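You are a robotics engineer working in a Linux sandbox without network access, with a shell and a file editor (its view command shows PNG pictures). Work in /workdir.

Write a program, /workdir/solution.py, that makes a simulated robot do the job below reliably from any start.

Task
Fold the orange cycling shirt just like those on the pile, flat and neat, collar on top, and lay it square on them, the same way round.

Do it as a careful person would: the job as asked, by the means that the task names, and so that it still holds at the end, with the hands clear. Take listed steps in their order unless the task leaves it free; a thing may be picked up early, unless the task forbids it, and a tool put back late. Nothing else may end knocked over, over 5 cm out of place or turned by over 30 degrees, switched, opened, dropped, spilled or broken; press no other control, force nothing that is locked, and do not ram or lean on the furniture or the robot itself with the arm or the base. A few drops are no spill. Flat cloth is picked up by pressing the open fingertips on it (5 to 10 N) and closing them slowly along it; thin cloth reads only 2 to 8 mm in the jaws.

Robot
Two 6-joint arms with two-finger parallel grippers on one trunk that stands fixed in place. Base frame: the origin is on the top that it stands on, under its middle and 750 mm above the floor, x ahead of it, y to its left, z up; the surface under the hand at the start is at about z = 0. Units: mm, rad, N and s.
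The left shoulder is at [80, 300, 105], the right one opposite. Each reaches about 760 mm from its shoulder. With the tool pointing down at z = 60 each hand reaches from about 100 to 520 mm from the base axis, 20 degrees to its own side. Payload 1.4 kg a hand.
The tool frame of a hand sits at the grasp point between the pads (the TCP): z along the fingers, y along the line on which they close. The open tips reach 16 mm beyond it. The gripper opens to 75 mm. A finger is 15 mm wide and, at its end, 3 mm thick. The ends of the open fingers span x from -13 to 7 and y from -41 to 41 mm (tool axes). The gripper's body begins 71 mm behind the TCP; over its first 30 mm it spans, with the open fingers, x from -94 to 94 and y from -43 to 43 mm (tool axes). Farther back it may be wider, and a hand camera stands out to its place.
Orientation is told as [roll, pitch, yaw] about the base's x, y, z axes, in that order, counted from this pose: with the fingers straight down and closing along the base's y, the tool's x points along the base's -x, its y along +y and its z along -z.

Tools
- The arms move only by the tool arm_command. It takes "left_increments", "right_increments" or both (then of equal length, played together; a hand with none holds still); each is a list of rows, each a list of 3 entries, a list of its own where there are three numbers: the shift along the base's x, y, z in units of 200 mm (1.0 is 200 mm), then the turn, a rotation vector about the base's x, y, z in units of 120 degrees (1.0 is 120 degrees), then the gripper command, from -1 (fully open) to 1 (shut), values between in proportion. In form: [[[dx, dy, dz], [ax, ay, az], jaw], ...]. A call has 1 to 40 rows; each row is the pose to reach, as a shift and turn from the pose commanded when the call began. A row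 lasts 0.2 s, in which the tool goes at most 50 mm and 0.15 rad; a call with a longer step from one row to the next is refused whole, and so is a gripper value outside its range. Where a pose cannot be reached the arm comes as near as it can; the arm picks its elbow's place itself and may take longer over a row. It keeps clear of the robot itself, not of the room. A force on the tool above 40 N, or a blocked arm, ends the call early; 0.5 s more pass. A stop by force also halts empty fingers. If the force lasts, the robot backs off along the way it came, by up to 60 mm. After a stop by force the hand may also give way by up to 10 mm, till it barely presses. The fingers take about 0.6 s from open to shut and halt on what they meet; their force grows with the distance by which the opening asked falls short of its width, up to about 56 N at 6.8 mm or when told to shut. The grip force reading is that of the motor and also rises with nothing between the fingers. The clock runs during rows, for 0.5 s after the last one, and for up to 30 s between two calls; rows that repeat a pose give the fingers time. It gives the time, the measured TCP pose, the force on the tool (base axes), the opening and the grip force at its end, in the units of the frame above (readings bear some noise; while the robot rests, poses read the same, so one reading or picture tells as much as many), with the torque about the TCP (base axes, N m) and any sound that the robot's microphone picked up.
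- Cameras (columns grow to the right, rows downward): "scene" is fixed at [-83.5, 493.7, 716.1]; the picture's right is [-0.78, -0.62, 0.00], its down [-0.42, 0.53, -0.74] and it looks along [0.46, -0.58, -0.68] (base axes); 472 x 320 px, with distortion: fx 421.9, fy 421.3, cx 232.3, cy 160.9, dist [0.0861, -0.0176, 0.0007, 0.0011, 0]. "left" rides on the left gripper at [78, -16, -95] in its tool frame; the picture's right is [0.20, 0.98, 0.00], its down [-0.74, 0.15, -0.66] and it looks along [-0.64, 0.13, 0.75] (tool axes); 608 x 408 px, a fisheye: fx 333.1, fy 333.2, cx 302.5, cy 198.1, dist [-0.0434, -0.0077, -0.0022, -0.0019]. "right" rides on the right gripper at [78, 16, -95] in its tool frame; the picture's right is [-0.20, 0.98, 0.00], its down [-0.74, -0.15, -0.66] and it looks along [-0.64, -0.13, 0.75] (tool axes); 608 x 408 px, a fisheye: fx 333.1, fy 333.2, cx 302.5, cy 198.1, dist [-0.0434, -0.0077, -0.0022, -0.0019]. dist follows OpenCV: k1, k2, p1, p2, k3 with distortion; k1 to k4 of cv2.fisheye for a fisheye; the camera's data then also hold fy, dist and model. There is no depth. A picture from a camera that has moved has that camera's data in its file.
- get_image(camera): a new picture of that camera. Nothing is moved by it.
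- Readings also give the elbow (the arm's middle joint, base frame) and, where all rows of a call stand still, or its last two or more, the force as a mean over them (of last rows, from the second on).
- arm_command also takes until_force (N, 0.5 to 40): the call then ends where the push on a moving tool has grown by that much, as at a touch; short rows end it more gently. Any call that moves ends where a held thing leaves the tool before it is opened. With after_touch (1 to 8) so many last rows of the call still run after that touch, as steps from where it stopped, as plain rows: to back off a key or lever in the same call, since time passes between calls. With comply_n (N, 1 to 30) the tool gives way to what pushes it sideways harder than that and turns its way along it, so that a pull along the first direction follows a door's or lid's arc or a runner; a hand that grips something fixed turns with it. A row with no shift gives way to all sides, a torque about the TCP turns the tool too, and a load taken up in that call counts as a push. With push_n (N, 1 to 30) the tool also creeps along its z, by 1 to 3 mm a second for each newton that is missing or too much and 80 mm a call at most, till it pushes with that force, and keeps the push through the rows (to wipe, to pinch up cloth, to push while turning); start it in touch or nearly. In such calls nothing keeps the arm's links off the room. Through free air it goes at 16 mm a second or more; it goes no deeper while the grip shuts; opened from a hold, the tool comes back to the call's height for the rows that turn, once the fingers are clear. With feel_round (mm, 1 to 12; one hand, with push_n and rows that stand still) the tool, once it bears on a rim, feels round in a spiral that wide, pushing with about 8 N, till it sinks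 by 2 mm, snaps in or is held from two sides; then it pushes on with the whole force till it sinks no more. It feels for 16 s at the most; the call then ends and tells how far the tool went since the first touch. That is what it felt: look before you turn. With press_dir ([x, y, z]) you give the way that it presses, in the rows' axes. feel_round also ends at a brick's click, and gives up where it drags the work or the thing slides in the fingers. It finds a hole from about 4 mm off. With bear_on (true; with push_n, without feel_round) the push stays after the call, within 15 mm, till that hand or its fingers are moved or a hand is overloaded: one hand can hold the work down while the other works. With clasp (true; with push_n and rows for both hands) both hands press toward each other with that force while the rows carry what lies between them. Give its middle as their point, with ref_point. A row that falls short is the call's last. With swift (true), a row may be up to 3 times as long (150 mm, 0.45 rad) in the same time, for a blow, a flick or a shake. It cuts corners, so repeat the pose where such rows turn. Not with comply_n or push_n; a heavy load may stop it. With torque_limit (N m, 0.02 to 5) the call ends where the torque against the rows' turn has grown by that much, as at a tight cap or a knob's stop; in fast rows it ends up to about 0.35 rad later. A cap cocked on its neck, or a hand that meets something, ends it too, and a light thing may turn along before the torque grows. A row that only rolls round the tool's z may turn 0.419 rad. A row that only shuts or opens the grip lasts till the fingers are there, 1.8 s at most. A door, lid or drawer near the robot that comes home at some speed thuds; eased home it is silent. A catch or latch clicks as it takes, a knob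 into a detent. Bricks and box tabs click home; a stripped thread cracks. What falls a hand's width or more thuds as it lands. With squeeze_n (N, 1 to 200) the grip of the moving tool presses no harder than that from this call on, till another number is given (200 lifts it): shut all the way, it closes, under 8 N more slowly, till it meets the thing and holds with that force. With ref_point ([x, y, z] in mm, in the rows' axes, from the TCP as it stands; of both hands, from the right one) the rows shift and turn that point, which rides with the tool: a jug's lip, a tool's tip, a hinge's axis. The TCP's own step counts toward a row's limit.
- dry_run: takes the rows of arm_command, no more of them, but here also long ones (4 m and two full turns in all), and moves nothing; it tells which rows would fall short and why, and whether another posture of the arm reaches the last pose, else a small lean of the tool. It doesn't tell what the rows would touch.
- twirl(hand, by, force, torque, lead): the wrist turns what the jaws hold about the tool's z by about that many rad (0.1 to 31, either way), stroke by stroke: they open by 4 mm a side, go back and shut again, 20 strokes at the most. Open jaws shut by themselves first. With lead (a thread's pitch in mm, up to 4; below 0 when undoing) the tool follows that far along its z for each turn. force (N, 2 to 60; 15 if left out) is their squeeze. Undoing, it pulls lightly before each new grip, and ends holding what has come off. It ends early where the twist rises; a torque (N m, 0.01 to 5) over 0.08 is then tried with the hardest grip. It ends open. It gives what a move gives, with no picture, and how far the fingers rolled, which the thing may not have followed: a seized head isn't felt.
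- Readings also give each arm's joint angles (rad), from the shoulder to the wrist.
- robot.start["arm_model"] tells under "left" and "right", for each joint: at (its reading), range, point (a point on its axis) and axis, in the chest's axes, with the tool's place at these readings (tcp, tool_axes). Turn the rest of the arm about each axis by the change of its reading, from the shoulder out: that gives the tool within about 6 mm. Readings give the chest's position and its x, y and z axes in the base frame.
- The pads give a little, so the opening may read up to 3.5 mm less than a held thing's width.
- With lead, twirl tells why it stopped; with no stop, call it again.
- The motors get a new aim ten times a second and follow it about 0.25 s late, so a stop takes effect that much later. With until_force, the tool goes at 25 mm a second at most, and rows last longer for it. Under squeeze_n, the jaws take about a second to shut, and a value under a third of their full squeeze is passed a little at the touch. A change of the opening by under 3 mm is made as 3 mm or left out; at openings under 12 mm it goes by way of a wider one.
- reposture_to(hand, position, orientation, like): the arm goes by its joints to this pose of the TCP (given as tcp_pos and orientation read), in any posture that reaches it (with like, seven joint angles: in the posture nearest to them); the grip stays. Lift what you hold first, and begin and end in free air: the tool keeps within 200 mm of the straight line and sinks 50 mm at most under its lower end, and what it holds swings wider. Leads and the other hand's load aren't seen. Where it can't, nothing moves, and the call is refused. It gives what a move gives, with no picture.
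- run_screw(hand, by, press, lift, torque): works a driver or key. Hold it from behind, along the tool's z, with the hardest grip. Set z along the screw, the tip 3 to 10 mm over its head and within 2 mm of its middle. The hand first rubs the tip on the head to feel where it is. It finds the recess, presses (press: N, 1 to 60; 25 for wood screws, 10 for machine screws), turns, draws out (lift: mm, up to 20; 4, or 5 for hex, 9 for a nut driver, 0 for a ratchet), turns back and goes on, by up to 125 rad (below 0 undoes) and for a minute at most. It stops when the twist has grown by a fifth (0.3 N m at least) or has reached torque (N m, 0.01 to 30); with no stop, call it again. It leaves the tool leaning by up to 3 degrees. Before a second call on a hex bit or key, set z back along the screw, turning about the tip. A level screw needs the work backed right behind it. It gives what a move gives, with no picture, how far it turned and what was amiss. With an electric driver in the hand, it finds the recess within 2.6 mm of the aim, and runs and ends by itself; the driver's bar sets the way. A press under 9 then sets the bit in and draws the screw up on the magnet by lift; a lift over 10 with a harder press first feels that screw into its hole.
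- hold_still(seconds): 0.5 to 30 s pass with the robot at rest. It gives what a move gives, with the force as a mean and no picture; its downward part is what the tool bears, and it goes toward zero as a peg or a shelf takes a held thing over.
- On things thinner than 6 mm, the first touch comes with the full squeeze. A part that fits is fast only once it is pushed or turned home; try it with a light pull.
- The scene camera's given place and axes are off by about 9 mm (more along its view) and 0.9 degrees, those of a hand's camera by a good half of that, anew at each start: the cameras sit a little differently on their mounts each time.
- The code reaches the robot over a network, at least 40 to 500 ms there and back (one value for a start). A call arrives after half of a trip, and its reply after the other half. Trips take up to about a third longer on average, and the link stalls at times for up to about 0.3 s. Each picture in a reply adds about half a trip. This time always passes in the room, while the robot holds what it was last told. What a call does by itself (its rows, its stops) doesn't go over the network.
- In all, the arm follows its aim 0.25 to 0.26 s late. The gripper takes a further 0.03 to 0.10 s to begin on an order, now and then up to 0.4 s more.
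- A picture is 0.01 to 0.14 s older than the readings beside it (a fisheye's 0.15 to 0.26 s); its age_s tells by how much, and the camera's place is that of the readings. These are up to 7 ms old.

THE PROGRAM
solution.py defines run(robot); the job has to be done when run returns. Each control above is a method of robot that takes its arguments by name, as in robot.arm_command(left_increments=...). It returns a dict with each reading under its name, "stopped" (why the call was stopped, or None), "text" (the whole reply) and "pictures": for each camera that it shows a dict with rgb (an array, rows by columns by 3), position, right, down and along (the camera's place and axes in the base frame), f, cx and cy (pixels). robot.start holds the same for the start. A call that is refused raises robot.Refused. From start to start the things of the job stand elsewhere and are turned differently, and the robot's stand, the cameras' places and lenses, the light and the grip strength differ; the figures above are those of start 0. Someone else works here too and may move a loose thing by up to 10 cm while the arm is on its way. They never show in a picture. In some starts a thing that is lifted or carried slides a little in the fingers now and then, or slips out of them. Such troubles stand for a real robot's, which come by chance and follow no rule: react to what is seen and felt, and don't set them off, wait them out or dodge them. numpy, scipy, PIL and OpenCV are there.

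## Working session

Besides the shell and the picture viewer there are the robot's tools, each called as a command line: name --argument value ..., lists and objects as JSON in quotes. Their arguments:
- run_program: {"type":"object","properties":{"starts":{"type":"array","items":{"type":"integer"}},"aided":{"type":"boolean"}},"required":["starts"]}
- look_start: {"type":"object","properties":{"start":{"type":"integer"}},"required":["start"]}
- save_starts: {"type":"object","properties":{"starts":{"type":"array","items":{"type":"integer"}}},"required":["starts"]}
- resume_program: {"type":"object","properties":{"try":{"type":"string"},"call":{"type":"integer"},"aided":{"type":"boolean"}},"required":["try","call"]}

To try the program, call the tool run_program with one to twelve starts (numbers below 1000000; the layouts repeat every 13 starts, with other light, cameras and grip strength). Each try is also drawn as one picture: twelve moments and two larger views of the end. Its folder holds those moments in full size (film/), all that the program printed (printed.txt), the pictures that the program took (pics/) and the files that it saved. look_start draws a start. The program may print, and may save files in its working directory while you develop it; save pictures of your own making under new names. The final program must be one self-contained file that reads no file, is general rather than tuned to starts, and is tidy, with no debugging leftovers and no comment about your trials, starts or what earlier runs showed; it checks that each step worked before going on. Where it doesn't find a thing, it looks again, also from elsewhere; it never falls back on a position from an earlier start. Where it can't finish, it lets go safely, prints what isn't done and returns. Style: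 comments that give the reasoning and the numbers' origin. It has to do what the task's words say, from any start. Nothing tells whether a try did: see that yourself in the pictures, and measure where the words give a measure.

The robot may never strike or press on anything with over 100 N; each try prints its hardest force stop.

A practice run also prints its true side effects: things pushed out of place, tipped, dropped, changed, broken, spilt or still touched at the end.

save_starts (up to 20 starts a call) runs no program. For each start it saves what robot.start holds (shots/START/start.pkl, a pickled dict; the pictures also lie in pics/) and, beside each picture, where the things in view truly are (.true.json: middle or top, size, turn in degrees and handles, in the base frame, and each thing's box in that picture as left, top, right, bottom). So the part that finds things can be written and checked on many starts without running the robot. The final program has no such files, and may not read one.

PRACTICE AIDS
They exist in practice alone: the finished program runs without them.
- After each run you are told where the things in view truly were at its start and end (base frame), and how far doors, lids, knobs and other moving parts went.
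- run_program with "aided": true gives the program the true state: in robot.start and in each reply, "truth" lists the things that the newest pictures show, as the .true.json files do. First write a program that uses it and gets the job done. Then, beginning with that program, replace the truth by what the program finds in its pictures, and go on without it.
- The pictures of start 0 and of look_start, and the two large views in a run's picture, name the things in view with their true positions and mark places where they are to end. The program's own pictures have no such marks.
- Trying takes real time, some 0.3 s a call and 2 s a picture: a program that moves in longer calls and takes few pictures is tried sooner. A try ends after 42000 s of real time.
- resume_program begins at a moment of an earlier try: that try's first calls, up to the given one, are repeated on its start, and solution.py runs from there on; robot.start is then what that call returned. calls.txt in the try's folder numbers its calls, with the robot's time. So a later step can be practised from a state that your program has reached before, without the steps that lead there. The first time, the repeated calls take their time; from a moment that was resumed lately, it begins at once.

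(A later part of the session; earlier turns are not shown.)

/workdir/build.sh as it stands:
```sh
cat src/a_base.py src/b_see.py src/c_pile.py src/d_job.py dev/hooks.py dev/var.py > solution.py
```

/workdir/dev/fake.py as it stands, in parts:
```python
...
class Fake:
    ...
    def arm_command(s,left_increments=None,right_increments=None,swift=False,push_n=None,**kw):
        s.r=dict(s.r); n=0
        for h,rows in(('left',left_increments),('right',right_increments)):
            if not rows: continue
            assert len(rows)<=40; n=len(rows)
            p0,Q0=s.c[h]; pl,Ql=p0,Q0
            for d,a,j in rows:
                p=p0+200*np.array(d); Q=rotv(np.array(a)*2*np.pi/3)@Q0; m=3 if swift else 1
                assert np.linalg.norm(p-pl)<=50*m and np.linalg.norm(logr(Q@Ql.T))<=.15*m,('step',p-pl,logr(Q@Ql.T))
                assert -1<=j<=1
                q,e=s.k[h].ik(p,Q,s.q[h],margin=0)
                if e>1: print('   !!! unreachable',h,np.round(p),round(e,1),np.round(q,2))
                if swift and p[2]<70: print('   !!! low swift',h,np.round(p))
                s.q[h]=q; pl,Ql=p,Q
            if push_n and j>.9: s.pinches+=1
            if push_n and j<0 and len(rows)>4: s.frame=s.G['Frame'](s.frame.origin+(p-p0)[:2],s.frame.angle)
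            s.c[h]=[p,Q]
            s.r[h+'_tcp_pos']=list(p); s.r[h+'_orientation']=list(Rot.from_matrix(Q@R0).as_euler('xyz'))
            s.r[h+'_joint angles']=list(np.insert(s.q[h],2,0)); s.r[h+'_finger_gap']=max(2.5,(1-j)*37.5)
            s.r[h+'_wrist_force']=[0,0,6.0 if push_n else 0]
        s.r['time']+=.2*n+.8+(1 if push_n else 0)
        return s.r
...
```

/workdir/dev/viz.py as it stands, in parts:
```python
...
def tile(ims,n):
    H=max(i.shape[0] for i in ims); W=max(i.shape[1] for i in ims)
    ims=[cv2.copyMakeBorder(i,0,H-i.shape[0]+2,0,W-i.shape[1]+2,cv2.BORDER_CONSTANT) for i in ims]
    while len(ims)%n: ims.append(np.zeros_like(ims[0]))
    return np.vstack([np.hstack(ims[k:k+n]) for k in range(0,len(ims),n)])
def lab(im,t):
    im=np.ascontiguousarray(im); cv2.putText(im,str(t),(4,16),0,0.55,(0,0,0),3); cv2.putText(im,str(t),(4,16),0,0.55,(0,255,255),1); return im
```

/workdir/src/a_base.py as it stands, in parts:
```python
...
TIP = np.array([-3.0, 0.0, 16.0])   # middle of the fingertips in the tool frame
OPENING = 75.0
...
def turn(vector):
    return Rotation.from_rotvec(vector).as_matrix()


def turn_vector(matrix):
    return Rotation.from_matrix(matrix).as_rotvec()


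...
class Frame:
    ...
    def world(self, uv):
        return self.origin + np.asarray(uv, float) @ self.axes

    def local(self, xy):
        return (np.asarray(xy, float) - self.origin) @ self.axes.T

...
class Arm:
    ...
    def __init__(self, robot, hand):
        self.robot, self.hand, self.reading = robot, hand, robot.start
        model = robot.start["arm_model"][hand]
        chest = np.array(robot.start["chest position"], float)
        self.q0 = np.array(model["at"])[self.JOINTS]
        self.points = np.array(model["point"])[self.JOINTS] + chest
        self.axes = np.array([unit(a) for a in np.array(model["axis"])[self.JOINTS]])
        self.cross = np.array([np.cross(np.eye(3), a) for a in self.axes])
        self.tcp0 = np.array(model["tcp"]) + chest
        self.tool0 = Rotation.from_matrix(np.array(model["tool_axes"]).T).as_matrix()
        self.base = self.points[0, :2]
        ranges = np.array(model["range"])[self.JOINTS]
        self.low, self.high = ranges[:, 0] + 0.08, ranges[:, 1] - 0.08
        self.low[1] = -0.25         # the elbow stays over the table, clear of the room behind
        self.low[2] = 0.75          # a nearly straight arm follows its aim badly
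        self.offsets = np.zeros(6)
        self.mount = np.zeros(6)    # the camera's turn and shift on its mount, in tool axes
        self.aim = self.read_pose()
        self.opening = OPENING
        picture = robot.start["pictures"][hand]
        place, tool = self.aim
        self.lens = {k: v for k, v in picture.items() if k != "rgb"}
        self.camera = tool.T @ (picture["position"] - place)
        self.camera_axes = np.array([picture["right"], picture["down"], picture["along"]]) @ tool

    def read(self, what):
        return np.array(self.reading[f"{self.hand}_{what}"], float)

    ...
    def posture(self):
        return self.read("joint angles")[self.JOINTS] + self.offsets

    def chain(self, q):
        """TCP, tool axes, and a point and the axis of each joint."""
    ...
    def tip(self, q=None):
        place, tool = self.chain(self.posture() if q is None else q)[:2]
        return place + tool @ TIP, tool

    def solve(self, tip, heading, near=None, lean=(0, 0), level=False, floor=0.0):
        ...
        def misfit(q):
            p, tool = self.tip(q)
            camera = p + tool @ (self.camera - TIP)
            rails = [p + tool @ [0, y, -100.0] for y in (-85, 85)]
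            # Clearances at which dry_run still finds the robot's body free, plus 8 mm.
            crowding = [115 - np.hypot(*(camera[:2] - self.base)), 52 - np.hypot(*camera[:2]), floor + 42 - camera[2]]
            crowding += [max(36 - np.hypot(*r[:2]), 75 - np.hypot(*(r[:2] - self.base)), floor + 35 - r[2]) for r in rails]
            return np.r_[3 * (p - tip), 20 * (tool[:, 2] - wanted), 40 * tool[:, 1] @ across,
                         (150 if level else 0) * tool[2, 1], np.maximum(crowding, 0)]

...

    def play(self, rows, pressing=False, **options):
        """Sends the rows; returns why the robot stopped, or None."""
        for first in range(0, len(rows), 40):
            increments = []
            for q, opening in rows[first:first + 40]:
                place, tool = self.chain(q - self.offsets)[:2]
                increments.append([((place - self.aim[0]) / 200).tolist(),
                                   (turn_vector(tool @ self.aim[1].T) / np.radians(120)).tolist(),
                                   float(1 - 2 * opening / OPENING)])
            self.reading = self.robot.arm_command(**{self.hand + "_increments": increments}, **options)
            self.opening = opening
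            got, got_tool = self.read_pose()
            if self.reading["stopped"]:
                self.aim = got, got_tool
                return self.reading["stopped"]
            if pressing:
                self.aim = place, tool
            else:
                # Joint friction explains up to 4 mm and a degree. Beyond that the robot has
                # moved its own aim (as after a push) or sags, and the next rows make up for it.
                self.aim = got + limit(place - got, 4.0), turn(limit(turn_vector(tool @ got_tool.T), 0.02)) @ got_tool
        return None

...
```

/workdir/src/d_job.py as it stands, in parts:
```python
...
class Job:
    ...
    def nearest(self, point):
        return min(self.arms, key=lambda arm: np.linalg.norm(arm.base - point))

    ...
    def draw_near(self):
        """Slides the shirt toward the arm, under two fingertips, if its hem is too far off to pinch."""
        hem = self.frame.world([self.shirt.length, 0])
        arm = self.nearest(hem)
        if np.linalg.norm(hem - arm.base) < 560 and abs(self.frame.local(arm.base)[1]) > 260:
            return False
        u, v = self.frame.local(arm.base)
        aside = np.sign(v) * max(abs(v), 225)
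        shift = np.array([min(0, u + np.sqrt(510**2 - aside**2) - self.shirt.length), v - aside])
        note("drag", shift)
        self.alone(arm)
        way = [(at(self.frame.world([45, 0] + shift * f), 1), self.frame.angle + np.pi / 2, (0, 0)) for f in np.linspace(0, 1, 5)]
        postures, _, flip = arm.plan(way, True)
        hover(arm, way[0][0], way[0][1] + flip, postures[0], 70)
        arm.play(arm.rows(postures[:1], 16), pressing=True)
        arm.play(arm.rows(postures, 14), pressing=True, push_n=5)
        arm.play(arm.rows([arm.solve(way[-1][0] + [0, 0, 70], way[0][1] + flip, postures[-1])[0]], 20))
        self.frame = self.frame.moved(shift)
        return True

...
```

```bash
cd /workdir && python3 - <<'E'
import re
s=open('src/a_base.py').read()
s=s.replace("""        self.low[1] = -0.25         # the elbow stays over the table, clear of the room behind
""","")
s=s.replace("""            p, tool = self.tip(q)
            camera = p + tool @ (self.camera - TIP)
""","""            p, tool, points, _ = self.chain(q)
            p, elbow = p + tool @ TIP, points[2]
            camera = p + tool @ (self.camera - TIP)
""")
s=s.replace("""            return np.r_[3 * (p - tip)""","""            # The elbow stays over the table, clear of the room behind it.
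            crowding += [0.5 * max(0, abs(elbow[1]) - 260) - 30 - elbow[0]]
            return np.r_[3 * (p - tip)""")
old=s[s.index("    def play(self, rows"):s.index("            self.reading = self.robot.arm_command")]
new='''    def play(self, rows, pressing=False, **options):
        """Sends the rows, cut up where they exceed a row's limit; returns why the robot stopped, or None."""
        most = 2.9 if options.get("swift") else 0.97
        poses = [(*self.aim, self.opening)]
        for q, opening in rows:
            place, tool = self.chain(q - self.offsets)[:2]
            shift, swing = place - poses[-1][0], turn_vector(tool @ poses[-1][1].T)
            n = 1 + int(max(np.linalg.norm(shift) / 50, np.linalg.norm(swing) / 0.15) / most)
            poses += [(place - shift * i / n, turn(-swing * i / n) @ tool, opening) for i in range(n - 1, -1, -1)]
        for first in range(1, len(poses), 40):
            increments = []
            for place, tool, opening in poses[first:first + 40]:
                increments.append([((place - self.aim[0]) / 200).tolist(),
                                   (turn_vector(tool @ self.aim[1].T) / np.radians(120)).tolist(),
                                   float(1 - 2 * opening / OPENING)])
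'''
s=s.replace(old,new)
s=s.replace("""            if pressing:
                self.aim = place, tool""","""            if pressing or first + 40 < len(poses):
                self.aim = place, tool""")
open('src/a_base.py','w').write(s)
s=open('src/d_job.py').read()
s=s.replace("""        if np.linalg.norm(hem - arm.base) < 560 and abs(self.frame.local(arm.base)[1]) > 260:
            return False""","""        corners = self.frame.world([(self.shirt.length, v) for v in (-150, 0, 150)])
        if max(np.linalg.norm(c - self.nearest(c).base) for c in corners) < 585 and self.frame.origin[0] < 180:
            return False""")
open('src/d_job.py','w').write(s)
s=open('dev/hooks.py').read()
s=s.replace("""gap {self.read('finger_gap')}\"""","""gap {self.read('finger_gap')} q {np.round(self.posture(),1)}\"""")
open('dev/hooks.py','w').write(s)
E
sh build.sh && for i in 0 1 2 3 4 5 6 7 8 9 10 11 12; do python3 dev/fake.py $i; cp /tmp/fk/log.txt /tmp/log$i.txt; done; tail -18 /tmp/log9.txt
```

```text
start 0 sim 168 cpu 5.1 l1.6 r12.2 l6.6 r4.0 r7.7 l9.7
start 1 sim 169 cpu 6.5 l6.0 r0.0 l5.3 r7.5 l11.1 l11.4
start 2 sim 171 cpu 5.4 l6.7 r8.4 l0.9 r0.0 r9.3 l18.9
start 3 sim 168 cpu 5.3 l6.0 r0.0 l4.7 r6.5 l11.8 l9.9
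start 4 sim 173 cpu 4.8 r0.0 r6.9 DRAG [-64.98   0.  ] r2.4 r15.5 r5.2 r14.8
start 5 sim 171 cpu 5.1 r0.0 r0.0 DRAG [-44.73  -3.43] r3.1 r14.5 r5.1 r13.6
start 6 sim 173 cpu 4.3 r0.0 r3.2 DRAG [-143.44  -53.04] r3.1 r14.4 r5.2 r13.5
start 7 sim 171 cpu 5.3 l5.6 r8.5 l5.6 r1.0 r9.4 l9.8
start 8 sim 171 cpu 5.3 l5.5 r2.7 l4.1 r5.4 l10.4 l12.2
start 9 sim 170 cpu 5.2 l4.8 r0.0 l3.4 r6.7 l9.4 l18.3
start 10 sim 175 cpu 4.8 r0.0 r8.5 DRAG [-88.64  -0.65] r3.1 r14.4 r5.4 r15.5
start 11 sim 173 cpu 4.6 r0.0 r0.0 DRAG [-91.69 -31.42] r2.5 r14.5 r5.2 r11.8
start 12 sim 170 cpu 4.9 r0.0 r3.9 DRAG [-54.07   0.  ] r3.1 r15.1 r4.9 r14.6
PILE [332. 398.] 355.0 227.0 175.0
 t=133.4 l n=5 tip [297.  19. 415.] err [-0.  0. -0.] lean 49 hd 168 F [0. 0. 0.] gap 2.5 q [ 0.6 -0.   0.9  1.4  1.3  1.9] swift 
WATCH left [86. 88.] -3.4 0
PACKET 226.83 185.59
PLAN left 18.3
 t=136.4 l n=9 tip [301.  52. 110.] err [ 0. -0.  0.] lean 0 hd -4 F [0. 0. 0.] gap 60.0 q [ 0.9  0.4  1.3  1.4  1.6 -0.8] swift 
 t=137.6 l n=2 tip [301.  52.  55.] err [-0.  0. -0.] lean 0 hd -4 F [0. 0. 0.] gap 60.0 q [ 0.9  0.4  1.5  1.2  1.6 -0.8] 
 t=139.6 l n=4 tip [301.  52.  -2.] err [-0.  0. -0.] lean 0 hd -4 F [0. 0. 0.] gap 60.0 q [ 0.9  0.5  1.7  1.   1.6 -0.8] 
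 t=143.0 l n=8 tip [271.  54.  -2.] err [ 0.  0. -0.] lean 0 hd -4 F [0. 0. 6.] gap 2.5 q [ 0.9  0.4  1.8  0.9  1.6 -0.7] push_n 
 t=144.4 l n=3 tip [271.  54.  22.] err [-0.  0. -0.] lean 0 hd -4 F [0. 0. 0.] gap 2.5 q [ 0.9  0.4  1.7  1.   1.6 -0.7] 
 t=147.6 l n=12 tip [145.  62. 231.] err [ 0.  0. -0.] lean 21 hd -4 F [0. 0. 0.] gap 2.5 q [ 1.3 -0.2  1.5  1.5  1.6 -0.4] 
 t=154.6 l n=27 tip [193. 410. 265.] err [-0.  0. -0.] lean 36 hd 176 F [0. 0. 0.] gap 2.5 q [-0.9 -0.7  1.7  1.5  1.6  0.7] 
 t=158.4 l n=11 tip [321. 399. 157.] err [-0. -0. -0.] lean 6 hd 175 F [0. 0. 0.] gap 2.5 q [-0.4  0.1  1.6  1.5  1.6  1. ] 
 t=162.4 l n=12 tip [427. 389.  50.] err [-0. -0. -0.] lean 12 hd 175 F [0. 0. 0.] gap 2.5 q [-0.3  0.7  1.2  1.5  1.7  1.2] 
 t=165.2 l n=6 tip [452. 387. 105.] err [-0. -0. -0.] lean 1 hd 175 F [0. 0. 0.] gap 50.0 q [-0.3  0.6  1.1  1.5  1.6  1.2] 
 t=167.2 l n=6 tip [338. 464. 445.] err [-0. -0. -0.] lean 54 hd -108 F [0. 0. 0.] gap 2.5 q [-0.8 -0.2  1.   1.4  1.3  1.9] swift 
 t=169.8 l n=7 tip [314. 474. 191.] err [-0.  0.  0.] lean 20 hd 124 F [0. 0. 0.] gap 2.5 q [-0.6 -0.   1.5  1.3  1.6 -0. ] swift 
real 5
```

run_program --starts '[0,1,2,3,4,5,6,7,8,9,10,11]' --aided true

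```text
start 0: the program ran to its end; ended at 155 s after 97 calls; force stops 0; side effects: none; picture: runs/006_start0/film.png
truly, at the start (base frame, mm): orange cycling shirt middle [280.0, -11.0, 2.0], its own corners (two of the hem, then the upper outer ends) [[526.0, 133.0, 2.0], [495.0, -199.0, 2.0], [143.0, -252.0, 3.0], [189.0, 251.0, 3.0]], the middle of its top edge [78.0, 8.0, 2.0], 100% lying open; folded blue shirt middle [341.0, 448.0, 31.0], turned 63.0 degrees; folded yellow shirt middle [337.0, 455.0, 10.0], turned 60.0 degrees
truly, at the end (base frame, mm): orange cycling shirt middle [344.0, 438.0, 44.0], its own corners (two of the hem, then the upper outer ends) [[519.0, 372.0, 28.0], [537.0, 408.0, 5.0], [281.0, 504.0, 43.0], [276.0, 449.0, 43.0]], the middle of its top edge [221.0, 514.0, 14.0], 35% lying open; folded blue shirt middle [341.0, 448.0, 31.0], turned 63.0 degrees; folded yellow shirt middle [337.0, 455.0, 10.0], turned 60.0 degrees
failed fold_in_half

start 1: the program ran to its end; ended at 171 s after 96 calls; force stops 0; side effects: none; picture: runs/006_start1/film.png
truly, at the start (base frame, mm): orange cycling shirt middle [297.0, 34.0, 2.0], its own corners (two of the hem, then the upper outer ends) [[529.0, 200.0, 2.0], [528.0, -133.0, 2.0], [182.0, -218.0, 3.0], [183.0, 287.0, 3.0]], the middle of its top edge [94.0, 34.0, 2.0], 100% lying open; folded blue shirt middle [287.0, 499.0, 31.0], turned 101.0 degrees; folded yellow shirt middle [273.0, 498.0, 10.0], turned 99.0 degrees
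truly, at the end (base frame, mm): orange cycling shirt middle [295.0, 497.0, 52.0], its own corners (two of the hem, then the upper outer ends) [[464.0, 544.0, 2.0], [457.0, 542.0, 9.0], [155.0, 440.0, 73.0], [177.0, 475.0, 61.0]], the middle of its top edge [158.0, 486.0, 21.0], 29% lying open; folded blue shirt middle [287.0, 499.0, 31.0], turned 101.0 degrees; folded yellow shirt middle [273.0, 498.0, 10.0], turned 99.0 degrees
failed fold_in_half

start 2: the program ran to its end; ended at 192 s after 98 calls; force stops 0; side effects: bike shirt is still touched; picture: runs/006_start2/film.png
truly, at the start (base frame, mm): orange cycling shirt middle [274.0, -3.0, 2.0], its own corners (two of the hem, then the upper outer ends) [[509.0, 159.0, 2.0], [502.0, -174.0, 2.0], [154.0, -253.0, 3.0], [164.0, 252.0, 3.0]], the middle of its top edge [71.0, 1.0, 2.0], 100% lying open; folded blue shirt middle [323.0, 481.0, 31.0], turned 121.0 degrees; folded yellow shirt middle [310.0, 486.0, 10.0], turned 118.0 degrees
truly, at the end (base frame, mm): orange cycling shirt middle [142.0, 413.0, 31.0], its own corners (two of the hem, then the upper outer ends) [[81.0, 432.0, 68.0], [157.0, 487.0, 38.0], [220.0, 403.0, 1.0], [191.0, 395.0, 1.0]], the middle of its top edge [147.0, 402.0, 3.0], 19% lying open; folded blue shirt middle [323.0, 481.0, 31.0], turned 121.0 degrees; folded yellow shirt middle [310.0, 486.0, 10.0], turned 118.0 degrees
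failed fold_in_half

start 3: the program ran to its end; ended at 118 s after 70 calls; force stops 0; side effects: none; picture: runs/006_start3/film.png
truly, at the start (base frame, mm): orange cycling shirt middle [297.0, 11.0, 2.0], its own corners (two of the hem, then the upper outer ends) [[521.0, 187.0, 2.0], [535.0, -146.0, 2.0], [193.0, -246.0, 3.0], [172.0, 258.0, 3.0]], the middle of its top edge [94.0, 2.0, 2.0], 100% lying open; folded blue shirt middle [295.0, 458.0, 31.0], turned 63.0 degrees; folded yellow shirt middle [292.0, 465.0, 10.0], turned 60.0 degrees
truly, at the end (base frame, mm): orange cycling shirt middle [330.0, 12.0, 6.0], its own corners (two of the hem, then the upper outer ends) [[553.0, 113.0, 8.0], [556.0, -101.0, 17.0], [249.0, 50.0, 20.0], [235.0, -33.0, 8.0]], the middle of its top edge [124.0, 14.0, 2.0], 64% lying open
failed fold_corner
failed fold_corner
failed fold_in_half
  return _methods._mean(a, axis=axis, dtype=dtype,
  ret = ret.dtype.type(ret / rcount)
    return func(*args, **kwargs)
    raise ValueError("Initial guess is outside of provided bounds")
ValueError: Initial guess is outside of provided bounds

start 4: the program ran to its end; ended at 181 s after 99 calls; force stops 0; side effects: none; picture: runs/006_start4/film.png
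truly, at the start (base frame, mm): orange cycling shirt middle [429.0, -236.0, 2.0], its own corners (two of the hem, then the upper outer ends) [[448.0, 49.0, 2.0], [705.0, -163.0, 2.0], [552.0, -485.0, 3.0], [162.0, -165.0, 3.0]], the middle of its top edge [301.0, -393.0, 2.0], 100% lying open; folded blue shirt middle [285.0, 125.0, 31.0], turned 130.0 degrees; folded yellow shirt middle [269.0, 127.0, 10.0], turned 128.0 degrees
truly, at the end (base frame, mm): orange cycling shirt middle [275.0, 124.0, 54.0], its own corners (two of the hem, then the upper outer ends) [[266.0, -3.0, 34.0], [169.0, 110.0, 45.0], [153.0, 86.0, 11.0], [263.0, 171.0, 70.0]], the middle of its top edge [203.0, 91.0, 46.0], 31% lying open; olive e-bike rear brake lever middle [9.0, -475.0, 332.0], turned to -0.0 degrees (shut 0.0, open 24.0); folded blue shirt middle [285.0, 125.0, 31.0], turned 130.0 degrees; folded yellow shirt middle [269.0, 127.0, 10.0], turned 128.0 degrees
truly, parts that move: olive e-bike rear brake lever turns from 0 (shut) to 24 (open) degrees: -0 at the start, -0 to -0 on the way, -0 at the end
failed fold_corner

start 5: the program ran to its end; ended at 136 s after 76 calls; force stops 0; side effects: none; picture: runs/006_start5/film.png
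truly, at the start (base frame, mm): orange cycling shirt middle [410.0, -261.0, 2.0], its own corners (two of the hem, then the upper outer ends) [[453.0, 22.0, 2.0], [691.0, -211.0, 2.0], [510.0, -519.0, 3.0], [149.0, -166.0, 3.0]], the middle of its top edge [268.0, -405.0, 2.0], 100% lying open; folded blue shirt middle [271.0, 107.0, 31.0], turned 139.0 degrees; folded yellow shirt middle [258.0, 101.0, 10.0], turned 136.0 degrees
truly, at the end (base frame, mm): orange cycling shirt middle [371.0, -313.0, 14.0], its own corners (two of the hem, then the upper outer ends) [[412.0, -302.0, 17.0], [384.0, -281.0, 35.0], [306.0, -272.0, 25.0], [409.0, -369.0, 18.0]], the middle of its top edge [267.0, -422.0, 2.0], 29% lying open; folded blue shirt middle [271.0, 107.0, 31.0], turned 139.0 degrees
truly, parts that move: olive e-bike rear brake lever turns from 0 (shut) to 24 (open) degrees: -0 at the start, -0 to -0 on the way, -0 at the end
failed fold_corner
  return _methods._mean(a, axis=axis, dtype=dtype,
  ret = ret.dtype.type(ret / rcount)
    return func(*args, **kwargs)
    raise ValueError("Initial guess is outside of provided bounds")
ValueError: Initial guess is outside of provided bounds

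start 6: the program ran to its end; ended at 177 s after 89 calls; force stops 0; side effects: none; picture: runs/006_start6/film.png
truly, at the start (base frame, mm): orange cycling shirt middle [468.0, -263.0, 2.0], its own corners (two of the hem, then the upper outer ends) [[584.0, -2.0, 2.0], [752.0, -290.0, 2.0], [497.0, -537.0, 2.0], [241.0, -103.0, 3.0]], the middle of its top edge [293.0, -365.0, 2.0], 100% lying open; folded blue shirt middle [270.0, 106.0, 31.0], turned 137.0 degrees; folded yellow shirt middle [257.0, 103.0, 10.0], turned 135.0 degrees
truly, at the end (base frame, mm): orange cycling shirt middle [243.0, 104.0, 46.0], its own corners (two of the hem, then the upper outer ends) [[371.0, 129.0, 53.0], [331.0, 205.0, 77.0], [139.0, 59.0, 1.0], [188.0, 7.0, 7.0]], the middle of its top edge [166.0, 21.0, 2.0], 34% lying open; olive e-bike rear brake lever middle [42.0, -454.0, 332.0], turned to -0.0 degrees (shut 0.0, open 24.0); folded blue shirt middle [270.0, 106.0, 31.0], turned 137.0 degrees; folded yellow shirt middle [257.0, 103.0, 10.0], turned 135.0 degrees
truly, parts that move: olive e-bike rear brake lever turns from 0 (shut) to 24 (open) degrees: -0 at the start, -0 to -0 on the way, -0 at the end
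failed fold_sleeve
failed fold_corner
failed fold_corner
failed fold_in_half

start 7: the program ran to its end; ended at 112 s after 75 calls; force stops 0; side effects: none; picture: runs/006_start7/film.png
truly, at the start (base frame, mm): orange cycling shirt middle [278.0, -9.0, 2.0], its own corners (two of the hem, then the upper outer ends) [[511.0, 155.0, 2.0], [508.0, -178.0, 2.0], [160.0, -260.0, 3.0], [167.0, 244.0, 3.0]], the middle of its top edge [75.0, -7.0, 2.0], 100% lying open; folded blue shirt middle [282.0, 479.0, 31.0], turned 66.0 degrees; folded yellow shirt middle [277.0, 485.0, 10.0], turned 64.0 degrees
truly, at the end (base frame, mm): orange cycling shirt middle [304.0, -4.0, 7.0], its own corners (two of the hem, then the upper outer ends) [[514.0, 23.0, 10.0], [492.0, 5.0, 13.0], [227.0, -2.0, 27.0], [241.0, -21.0, 12.0]], the middle of its top edge [100.0, -10.0, 2.0], 56% lying open
failed fold_in_half
  return _methods._mean(a, axis=axis, dtype=dtype,
  ret = ret.dtype.type(ret / rcount)
    return func(*args, **kwargs)
    raise ValueError("Initial guess is outside of provided bounds")
ValueError: Initial guess is outside of provided bounds

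start 8: the program ran to its end; ended at 150 s after 102 calls; force stops 0; side effects: none; picture: runs/006_start8/film.png
truly, at the start (base frame, mm): orange cycling shirt middle [284.0, -15.0, 2.0], its own corners (two of the hem, then the upper outer ends) [[499.0, 173.0, 2.0], [530.0, -159.0, 2.0], [193.0, -277.0, 3.0], [146.0, 226.0, 3.0]], the middle of its top edge [82.0, -34.0, 2.0], 100% lying open; folded blue shirt middle [338.0, 400.0, 31.0], turned 86.0 degrees; folded yellow shirt middle [328.0, 412.0, 10.0], turned 83.0 degrees
truly, at the end (base frame, mm): orange cycling shirt middle [307.0, 395.0, 59.0], its own corners (two of the hem, then the upper outer ends) [[284.0, 330.0, 48.0], [238.0, 510.0, 26.0], [293.0, 403.0, 70.0], [246.0, 296.0, 1.0]], the middle of its top edge [242.0, 417.0, 43.0], 28% lying open; folded blue shirt middle [338.0, 400.0, 31.0], turned 86.0 degrees
failed fold_corner

start 9: the program ran to its end; ended at 163 s after 102 calls; force stops 0; side effects: none; picture: runs/006_start9/film.png
truly, at the start (base frame, mm): orange cycling shirt middle [288.0, 51.0, 2.0], its own corners (two of the hem, then the upper outer ends) [[530.0, 202.0, 2.0], [508.0, -130.0, 2.0], [156.0, -193.0, 3.0], [190.0, 311.0, 3.0]], the middle of its top edge [86.0, 65.0, 2.0], 100% lying open; folded blue shirt middle [333.0, 397.0, 31.0], turned 85.0 degrees; folded yellow shirt middle [323.0, 410.0, 10.0], turned 83.0 degrees
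truly, at the end (base frame, mm): orange cycling shirt middle [253.0, 387.0, 47.0], its own corners (two of the hem, then the upper outer ends) [[305.0, 383.0, 88.0], [377.0, 402.0, 56.0], [143.0, 351.0, 29.0], [204.0, 378.0, 6.0]], the middle of its top edge [177.0, 272.0, 14.0], 34% lying open; folded blue shirt middle [335.0, 401.0, 31.0], turned 83.0 degrees; folded yellow shirt middle [324.0, 413.0, 10.0], turned 82.0 degrees
truly, parts that move: olive e-bike rear brake lever turns from 0 (shut) to 24 (open) degrees: -0 at the start, -0 to -0 on the way, -0 at the end

start 10: the program ran to its end; ended at 174 s after 99 calls; force stops 0; side effects: none; picture: runs/006_start10/film.png
truly, at the start (base frame, mm): orange cycling shirt middle [448.0, -278.0, 2.0], its own corners (two of the hem, then the upper outer ends) [[526.0, -3.0, 2.0], [733.0, -264.0, 2.0], [516.0, -546.0, 3.0], [202.0, -151.0, 3.0]], the middle of its top edge [290.0, -404.0, 2.0], 100% lying open; folded blue shirt middle [266.0, 142.0, 31.0], turned 139.0 degrees; folded yellow shirt middle [253.0, 136.0, 10.0], turned 136.0 degrees
truly, at the end (base frame, mm): orange cycling shirt middle [242.0, 48.0, 43.0], its own corners (two of the hem, then the upper outer ends) [[266.0, 168.0, 66.0], [271.0, 169.0, 52.0], [232.0, -28.0, 9.0], [215.0, -45.0, 48.0]], the middle of its top edge [228.0, -94.0, 2.0], 32% lying open; olive e-bike rear brake lever middle [9.0, -475.0, 332.0], turned to -0.0 degrees (shut 0.0, open 24.0); folded blue shirt middle [266.0, 142.0, 31.0], turned 139.0 degrees; folded yellow shirt middle [253.0, 136.0, 10.0], turned 136.0 degrees
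truly, parts that move: olive e-bike rear brake lever turns from 0 (shut) to 24 (open) degrees: -0 at the start, -0 to -0 on the way, -0 at the end
failed fold_corner

start 11: the program ran to its end; ended at 161 s after 99 calls; force stops 0; side effects: none; picture: runs/006_start11/film.png
truly, at the start (base frame, mm): orange cycling shirt middle [431.0, -251.0, 2.0], its own corners (two of the hem, then the upper outer ends) [[508.0, 24.0, 2.0], [716.0, -235.0, 2.0], [500.0, -519.0, 3.0], [184.0, -126.0, 3.0]], the middle of its top edge [273.0, -378.0, 2.0], 100% lying open; folded blue shirt middle [240.0, 99.0, 31.0], turned 129.0 degrees; folded yellow shirt middle [224.0, 103.0, 10.0], turned 126.0 degrees
truly, at the end (base frame, mm): orange cycling shirt middle [183.0, 54.0, 43.0], its own corners (two of the hem, then the upper outer ends) [[251.0, 178.0, 62.0], [200.0, 114.0, 68.0], [129.0, -39.0, 1.0], [259.0, 43.0, 43.0]], the middle of its top edge [126.0, -95.0, 4.0], 36% lying open; folded blue shirt middle [240.0, 99.0, 31.0], turned 129.0 degrees; folded yellow shirt middle [224.0, 103.0, 10.0], turned 126.0 degrees
truly, parts that move: olive e-bike rear brake lever turns from 0 (shut) to 24 (open) degrees: -0 at the start, -0 to -0 on the way, -0 at the end
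failed fold_corner
```

```bash
cd /workdir && cat > dev/mont.py <<'E'
exec(open('/workdir/dev/viz.py').read())
# usage: mont.py run starts(comma) pattern(comma) scale [cols]
run=sys.argv[1]; starts=sys.argv[2].split(','); pats=sys.argv[3].split(','); sc=float(sys.argv[4])
rows=[]
for s in starts:
    fs=sorted(f for p in pats for f in glob.glob(f'/workdir/runs/{run}_start{s}/v*{p}.jpg'))
    rows.append([lab(cv2.resize(cv2.imread(f),None,fx=sc,fy=sc,interpolation=cv2.INTER_AREA),s+' '+os.path.basename(f)[1:-4]) for f in fs])
if len(sys.argv)>5: n=int(sys.argv[5]); ims=sum(rows,[])
else:
    n=max(map(len,rows)); b=np.zeros((10,10,3),np.uint8); ims=sum([r+[b]*(n-len(r)) for r in rows],[])
m=tile(ims,n); cv2.imwrite('/workdir/dev/m.png',m); print(m.shape)
E
python3 dev/mont.py 006 0,1,2,3,7,8,9 top 0.5; grep -h real runs/006_*/log.txt | tr '\n' ' '; cut -c1-150 runs/006_start0/log.txt | sed -n '1,200p' | grep -v swift
```

```text
(1834, 1632, 3)
real 2099 real 2207 real 2189 real 2106 real 2347 real 1127 real 2273 real 1669 real 1959 real 1226 real 1909 real 2147 VARIANT {'vh': 140}
== survey
CAL [87.  8.] -5.4 [435. 166.] 0.21 [array([-0.2,  0.2,  0.3, -1.8, -0.2,  0.7]), array([ 0.1,  0. , -0.4, -1.1, -0.5,  0.4])]
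PILE [345. 450.] 334.2 220.0 177.0
WATCH right [86. 11.] -5.6 0.98
== fold_sleeve
PLAN left 0.0
 t=32.6 l n=2 tip [253. 234.  55.] err [-1. -1.  4.] lean 1 hd 53 F [ 0.7 -1.2  1. ] gap 40.0 q [ 0.4 -0.1  2.1  1.1  1.6 -0.3] 
 t=34.1 l n=4 tip [253. 234.  -2.] err [-1. -2.  5.] lean 1 hd 53 F [1.1 0.9 2.2] gap 40.0 q [ 0.4 -0.   2.3  0.9  1.6 -0.3] 
 t=36.4 l n=8 tip [241. 219.  -2.] err [3. 5. 1.] lean 1 hd 52 F [3.5 1.3 8.1] gap 1.3 q [ 0.5 -0.   2.3  0.9  1.6 -0.2] push_n 
 t=37.6 l n=3 tip [241. 219.  22.] err [ -5.   5. -10.] lean 1 hd 53 F [ 1.   0.  -0.8] gap 1.3 q [ 0.5 -0.1  2.3  0.9  1.6 -0.2] 
 t=39.7 l n=7 tip [242. 106.  81.] err [-2.  1. -0.] lean 0 hd 90 F [-1.8  3.  -1.2] gap 1.3 q [0.7 0.1 1.9 1.2 1.6 0.7] 
 t=41.6 l n=6 tip [243.  -7.  14.] err [-1.  1.  2.] lean 0 hd 127 F [-1.2  1.8 -0.4] gap 1.2 q [0.9 0.4 1.8 1.  1.6 1.6] 
 t=43.5 l n=6 tip [252. -18.  69.] err [-1.  0. -6.] lean 1 hd 128 F [-0.6 -0.1 -1.2] gap 29.9 q [0.9 0.4 1.5 1.2 1.6 1.6] 
WATCH left [89. 17.] -6.8 0.88
== fold_sleeve
PLAN right 8.2
 t=50.4 r n=3 tip [ 204. -237.   55.] err [ 0. -2. -1.] lean 17 hd 113 F [-2.2 -0.5  0.8] gap 40.0 q [0.4 0.  2.1 1.3 1.6 0. ] 
 t=51.9 r n=4 tip [ 204. -237.    1.] err [ 2. -0.  3.] lean 17 hd 113 F [ 3.3  1.1 10.6] gap 39.8 q [0.4 0.1 2.2 1.1 1.6 0. ] 
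 t=54.2 r n=8 tip [ 196. -219.    1.] err [-3. -6.  3.] lean 17 hd 113 F [ 2.6 -1.   7.3] gap 1.7 q [0.5 0.1 2.2 1.1 1.6 0.1] push_n 
 t=55.5 r n=3 tip [ 196. -219.   25.] err [-2. -4. -7.] lean 16 hd 113 F [-1.6 -0.1 -0.5] gap 1.7 q [0.5 0.1 2.2 1.1 1.6 0.1] 
 t=57.6 r n=7 tip [ 221. -109.   81.] err [ 1. -2. -3.] lean 0 hd 78 F [-1.5 -1.5 -0.4] gap 1.7 q [0.7 0.  1.9 1.2 1.6 0.9] 
 t=59.7 r n=6 tip [246.   1.  14.] err [ 1. -1. -2.] lean 0 hd 40 F [-1.7 -3.9 -1.1] gap 1.7 q [0.9 0.3 1.8 1.  1.6 1.8] 
 t=61.6 r n=6 tip [257.  10.  69.] err [ 1.  0. -8.] lean 1 hd 40 F [-1.8 -2.5 -1.4] gap 29.8 q [0.9 0.4 1.6 1.2 1.6 1.8] 
WATCH right [88.  2.] -13.1 0.84
== draw_near
== fold_corner
CORNER [417.44 206.91] [-0.72 -0.69]
PLAN left 9.7
 t=69.0 l n=2 tip [538. 110.  55.] err [2. 1. 6.] lean 19 hd 54 F [ 4.2 -0.7  2.5] gap 40.0 q [ 0.4  0.9  0.8  1.2  1.5 -0.2] 
 t=70.5 l n=4 tip [538. 110.   0.] err [1. 1. 3.] lean 14 hd 54 F [-4.4  2.5  0.6] gap 40.0 q [ 0.4  1.   0.8  1.1  1.5 -0.2] 
 t=72.8 l n=8 tip [526.  94.   0.] err [10.  7.  2.] lean 14 hd 54 F [3.3 0.9 6.5] gap 1.4 q [ 0.4  1.   0.8  1.1  1.5 -0.2] push_n 
 t=73.9 l n=2 tip [526.  94.  24.] err [  5.   4. -20.] lean 14 hd 54 F [ 7.5 -3.   1.6] gap 1.4 q [ 0.4  1.   0.8  1.1  1.5 -0.2] 
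 t=75.9 l n=6 tip [512.   2.  58.] err [ -6.  -0. -13.] lean 22 hd 65 F [-3.5  2.9 -2.9] gap 1.4 q [0.6 0.9 0.8 1.1 1.6 0.2] 
 t=77.8 l n=6 tip [497. -89.  14.] err [ 1.  1. 15.] lean 29 hd 77 F [-2.1  2.9  0.8] gap 1.4 q [0.7 1.  0.7 0.9 1.6 0.5] 
 t=79.7 l n=6 tip [ 494. -103.   80.] err [  3.   1. -17.] lean 34 hd 79 F [-0.7  0.2 -1.8] gap 29.9 q [0.7 0.9 0.8 0.9 1.6 0.6] 
WATCH left [94. 10.] -11.9 0.86
== fold_corner
CORNER [442.12 -97.51] [-0.76  0.64]
PLAN right 2.8
 t=86.6 r n=2 tip [ 502. -177.   55.] err [ 0. -1.  4.] lean 6 hd 103 F [-9.4 -2.8 -2.5] gap 40.0 q [0.3 0.9 0.7 1.4 1.6 0. ] 
 t=88.2 r n=4 tip [ 502. -177.   -2.] err [ 2. -0.  9.] lean 1 hd 103 F [-7.8 -1.8 -0.5] gap 40.0 q [0.3 1.  0.7 1.4 1.6 0. ] 
 t=90.5 r n=8 tip [ 498. -157.   -2.] err [ 4. -8.  6.] lean 2 hd 103 F [-1.8 -2.9  4.7] gap 2.2 q [0.3 1.  0.7 1.4 1.6 0.1] push_n 
 t=91.6 r n=2 tip [ 498. -157.   22.] err [  1.  -3. -14.] lean 2 hd 103 F [7.3 2.3 1.2] gap 2.2 q [0.3 1.  0.8 1.4 1.6 0.1] 
 t=92.9 r n=3 tip [ 500. -119.   25.] err [-1.  1. -3.] lean 5 hd 91 F [ 0.6 -0.5  0.1] gap 2.2 q [0.4 1.  0.7 1.4 1.6 0.3] 
 t=94.2 r n=3 tip [503. -81.  14.] err [2. 2. 6.] lean 8 hd 78 F [-6.8 -2.7 -0.8] gap 2.2 q [0.4 1.  0.7 1.3 1.6 0.6] 
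 t=96.1 r n=6 tip [507. -65.  71.] err [  1.   1. -12.] lean 14 hd 77 F [ 0.7 -0.6 -1.4] gap 30.4 q [0.4 0.9 0.7 1.3 1.6 0.7] 
WATCH right [99. 15.] -9.4 0.98
== fold_in_half
STRIP [ -0.12 116.35] [  0.   -97.58] [431.76 -14.79]
PLAN right 6.5
 t=102.2 r n=3 tip [526. -71.  55.] err [-1. -1.  6.] lean 25 hd 168 F [-6.8 -2.2 -2.2] gap 40.0 q [ 0.4  0.9  0.8  1.2  1.2 -0.9] 
 t=103.9 r n=4 tip [526. -71.   0.] err [ 0. -0.  9.] lean 19 hd 169 F [3.  0.1 4.3] gap 40.1 q [ 0.4  1.   0.8  1.2  1.3 -0.9] 
 t=106.2 r n=8 tip [507. -68.   0.] err [12.  0.  7.] lean 14 hd 170 F [3.5 0.6 6. ] gap 0.0 q [ 0.5  1.   0.8  1.2  1.4 -0.9] push_n 
 t=107.3 r n=2 tip [507. -68.  24.] err [  6.   1. -16.] lean 15 hd 170 F [3.  1.7 2. ] gap 0.0 q [ 0.5  1.   0.8  1.2  1.4 -0.9] 
 t=109.2 r n=6 tip [511. -67.  68.] err [ -6.  -1. -12.] lean 13 hd 170 F [-2.5 -2.6 -2.8] gap 30.4 q [ 0.5  0.9  0.8  1.2  1.6 -0.9] 
FAILED fold_in_half
== carry
PILE [347. 449.] 334.0 221.0 177.0
WATCH left [99. 15.] -9.4 0
PACKET 372.64 246.54
PLAN left 18.9
 t=120.8 l n=4 tip [458. -61.  55.] err [ 2. -1.  3.] lean 32 hd -7 F [-7.1  4.2 -2.4] gap 59.6 q [ 0.6  0.9  0.8  1.2  1.1 -1. ] 
 t=122.5 l n=4 tip [458. -61.   1.] err [ 4. -3. 10.] lean 27 hd -8 F [-2.2  2.3 -0.6] gap 59.6 q [ 0.7  1.   0.8  1.1  1.2 -1. ] 
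 t=124.8 l n=8 tip [429. -55.   1.] err [ 18. -13.   5.] lean 19 hd -10 F [ 3.  -0.9  3.8] gap 5.3 q [ 0.7  1.   0.8  1.1  1.4 -1. ] push_n 
 t=125.9 l n=2 tip [429. -55.  25.] err [  6.  -9. -18.] lean 19 hd -11 F [ 0.   0.6 -0.2] gap 5.3 q [ 0.7  1.   0.8  1.2  1.3 -1. ] 
 t=131.2 l n=23 tip [220. -10. 377.] err [-4. -2. -8.] lean 45 hd -14 F [ 1.1 -0.4 -2.4] gap 5.2 q [ 1.2  0.1  0.8  1.5  1.7 -0.8] 
 t=138.4 l n=30 tip [155. 543. 411.] err [-2. -1. -0.] lean 56 hd 153 F [1.9 0.4 0.3] gap 4.8 q [-1.2 -0.2  0.9  1.5  1.6 -0.1] 
 t=143.0 l n=17 tip [344. 451. 231.] err [-3.  0.  5.] lean 23 hd 154 F [-2.4  0.2 -2. ] gap 4.8 q [-0.5  0.1  1.2  1.5  1.7  0.6] 
 t=148.0 l n=19 tip [498. 375.  50.] err [-6.  1.  5.] lean 13 hd 154 F [-0.9  0.4  1.3] gap 4.8 q [-0.2  0.8  0.9  1.5  1.8  0.9] 
 t=150.5 l n=6 tip [518. 365. 108.] err [  1.  -2. -10.] lean 8 hd 154 F [-2.  -0.6 -1.1] gap 50.4 q [-0.2  0.8  0.7  1.5  1.6  0.9] 
real 2099
```

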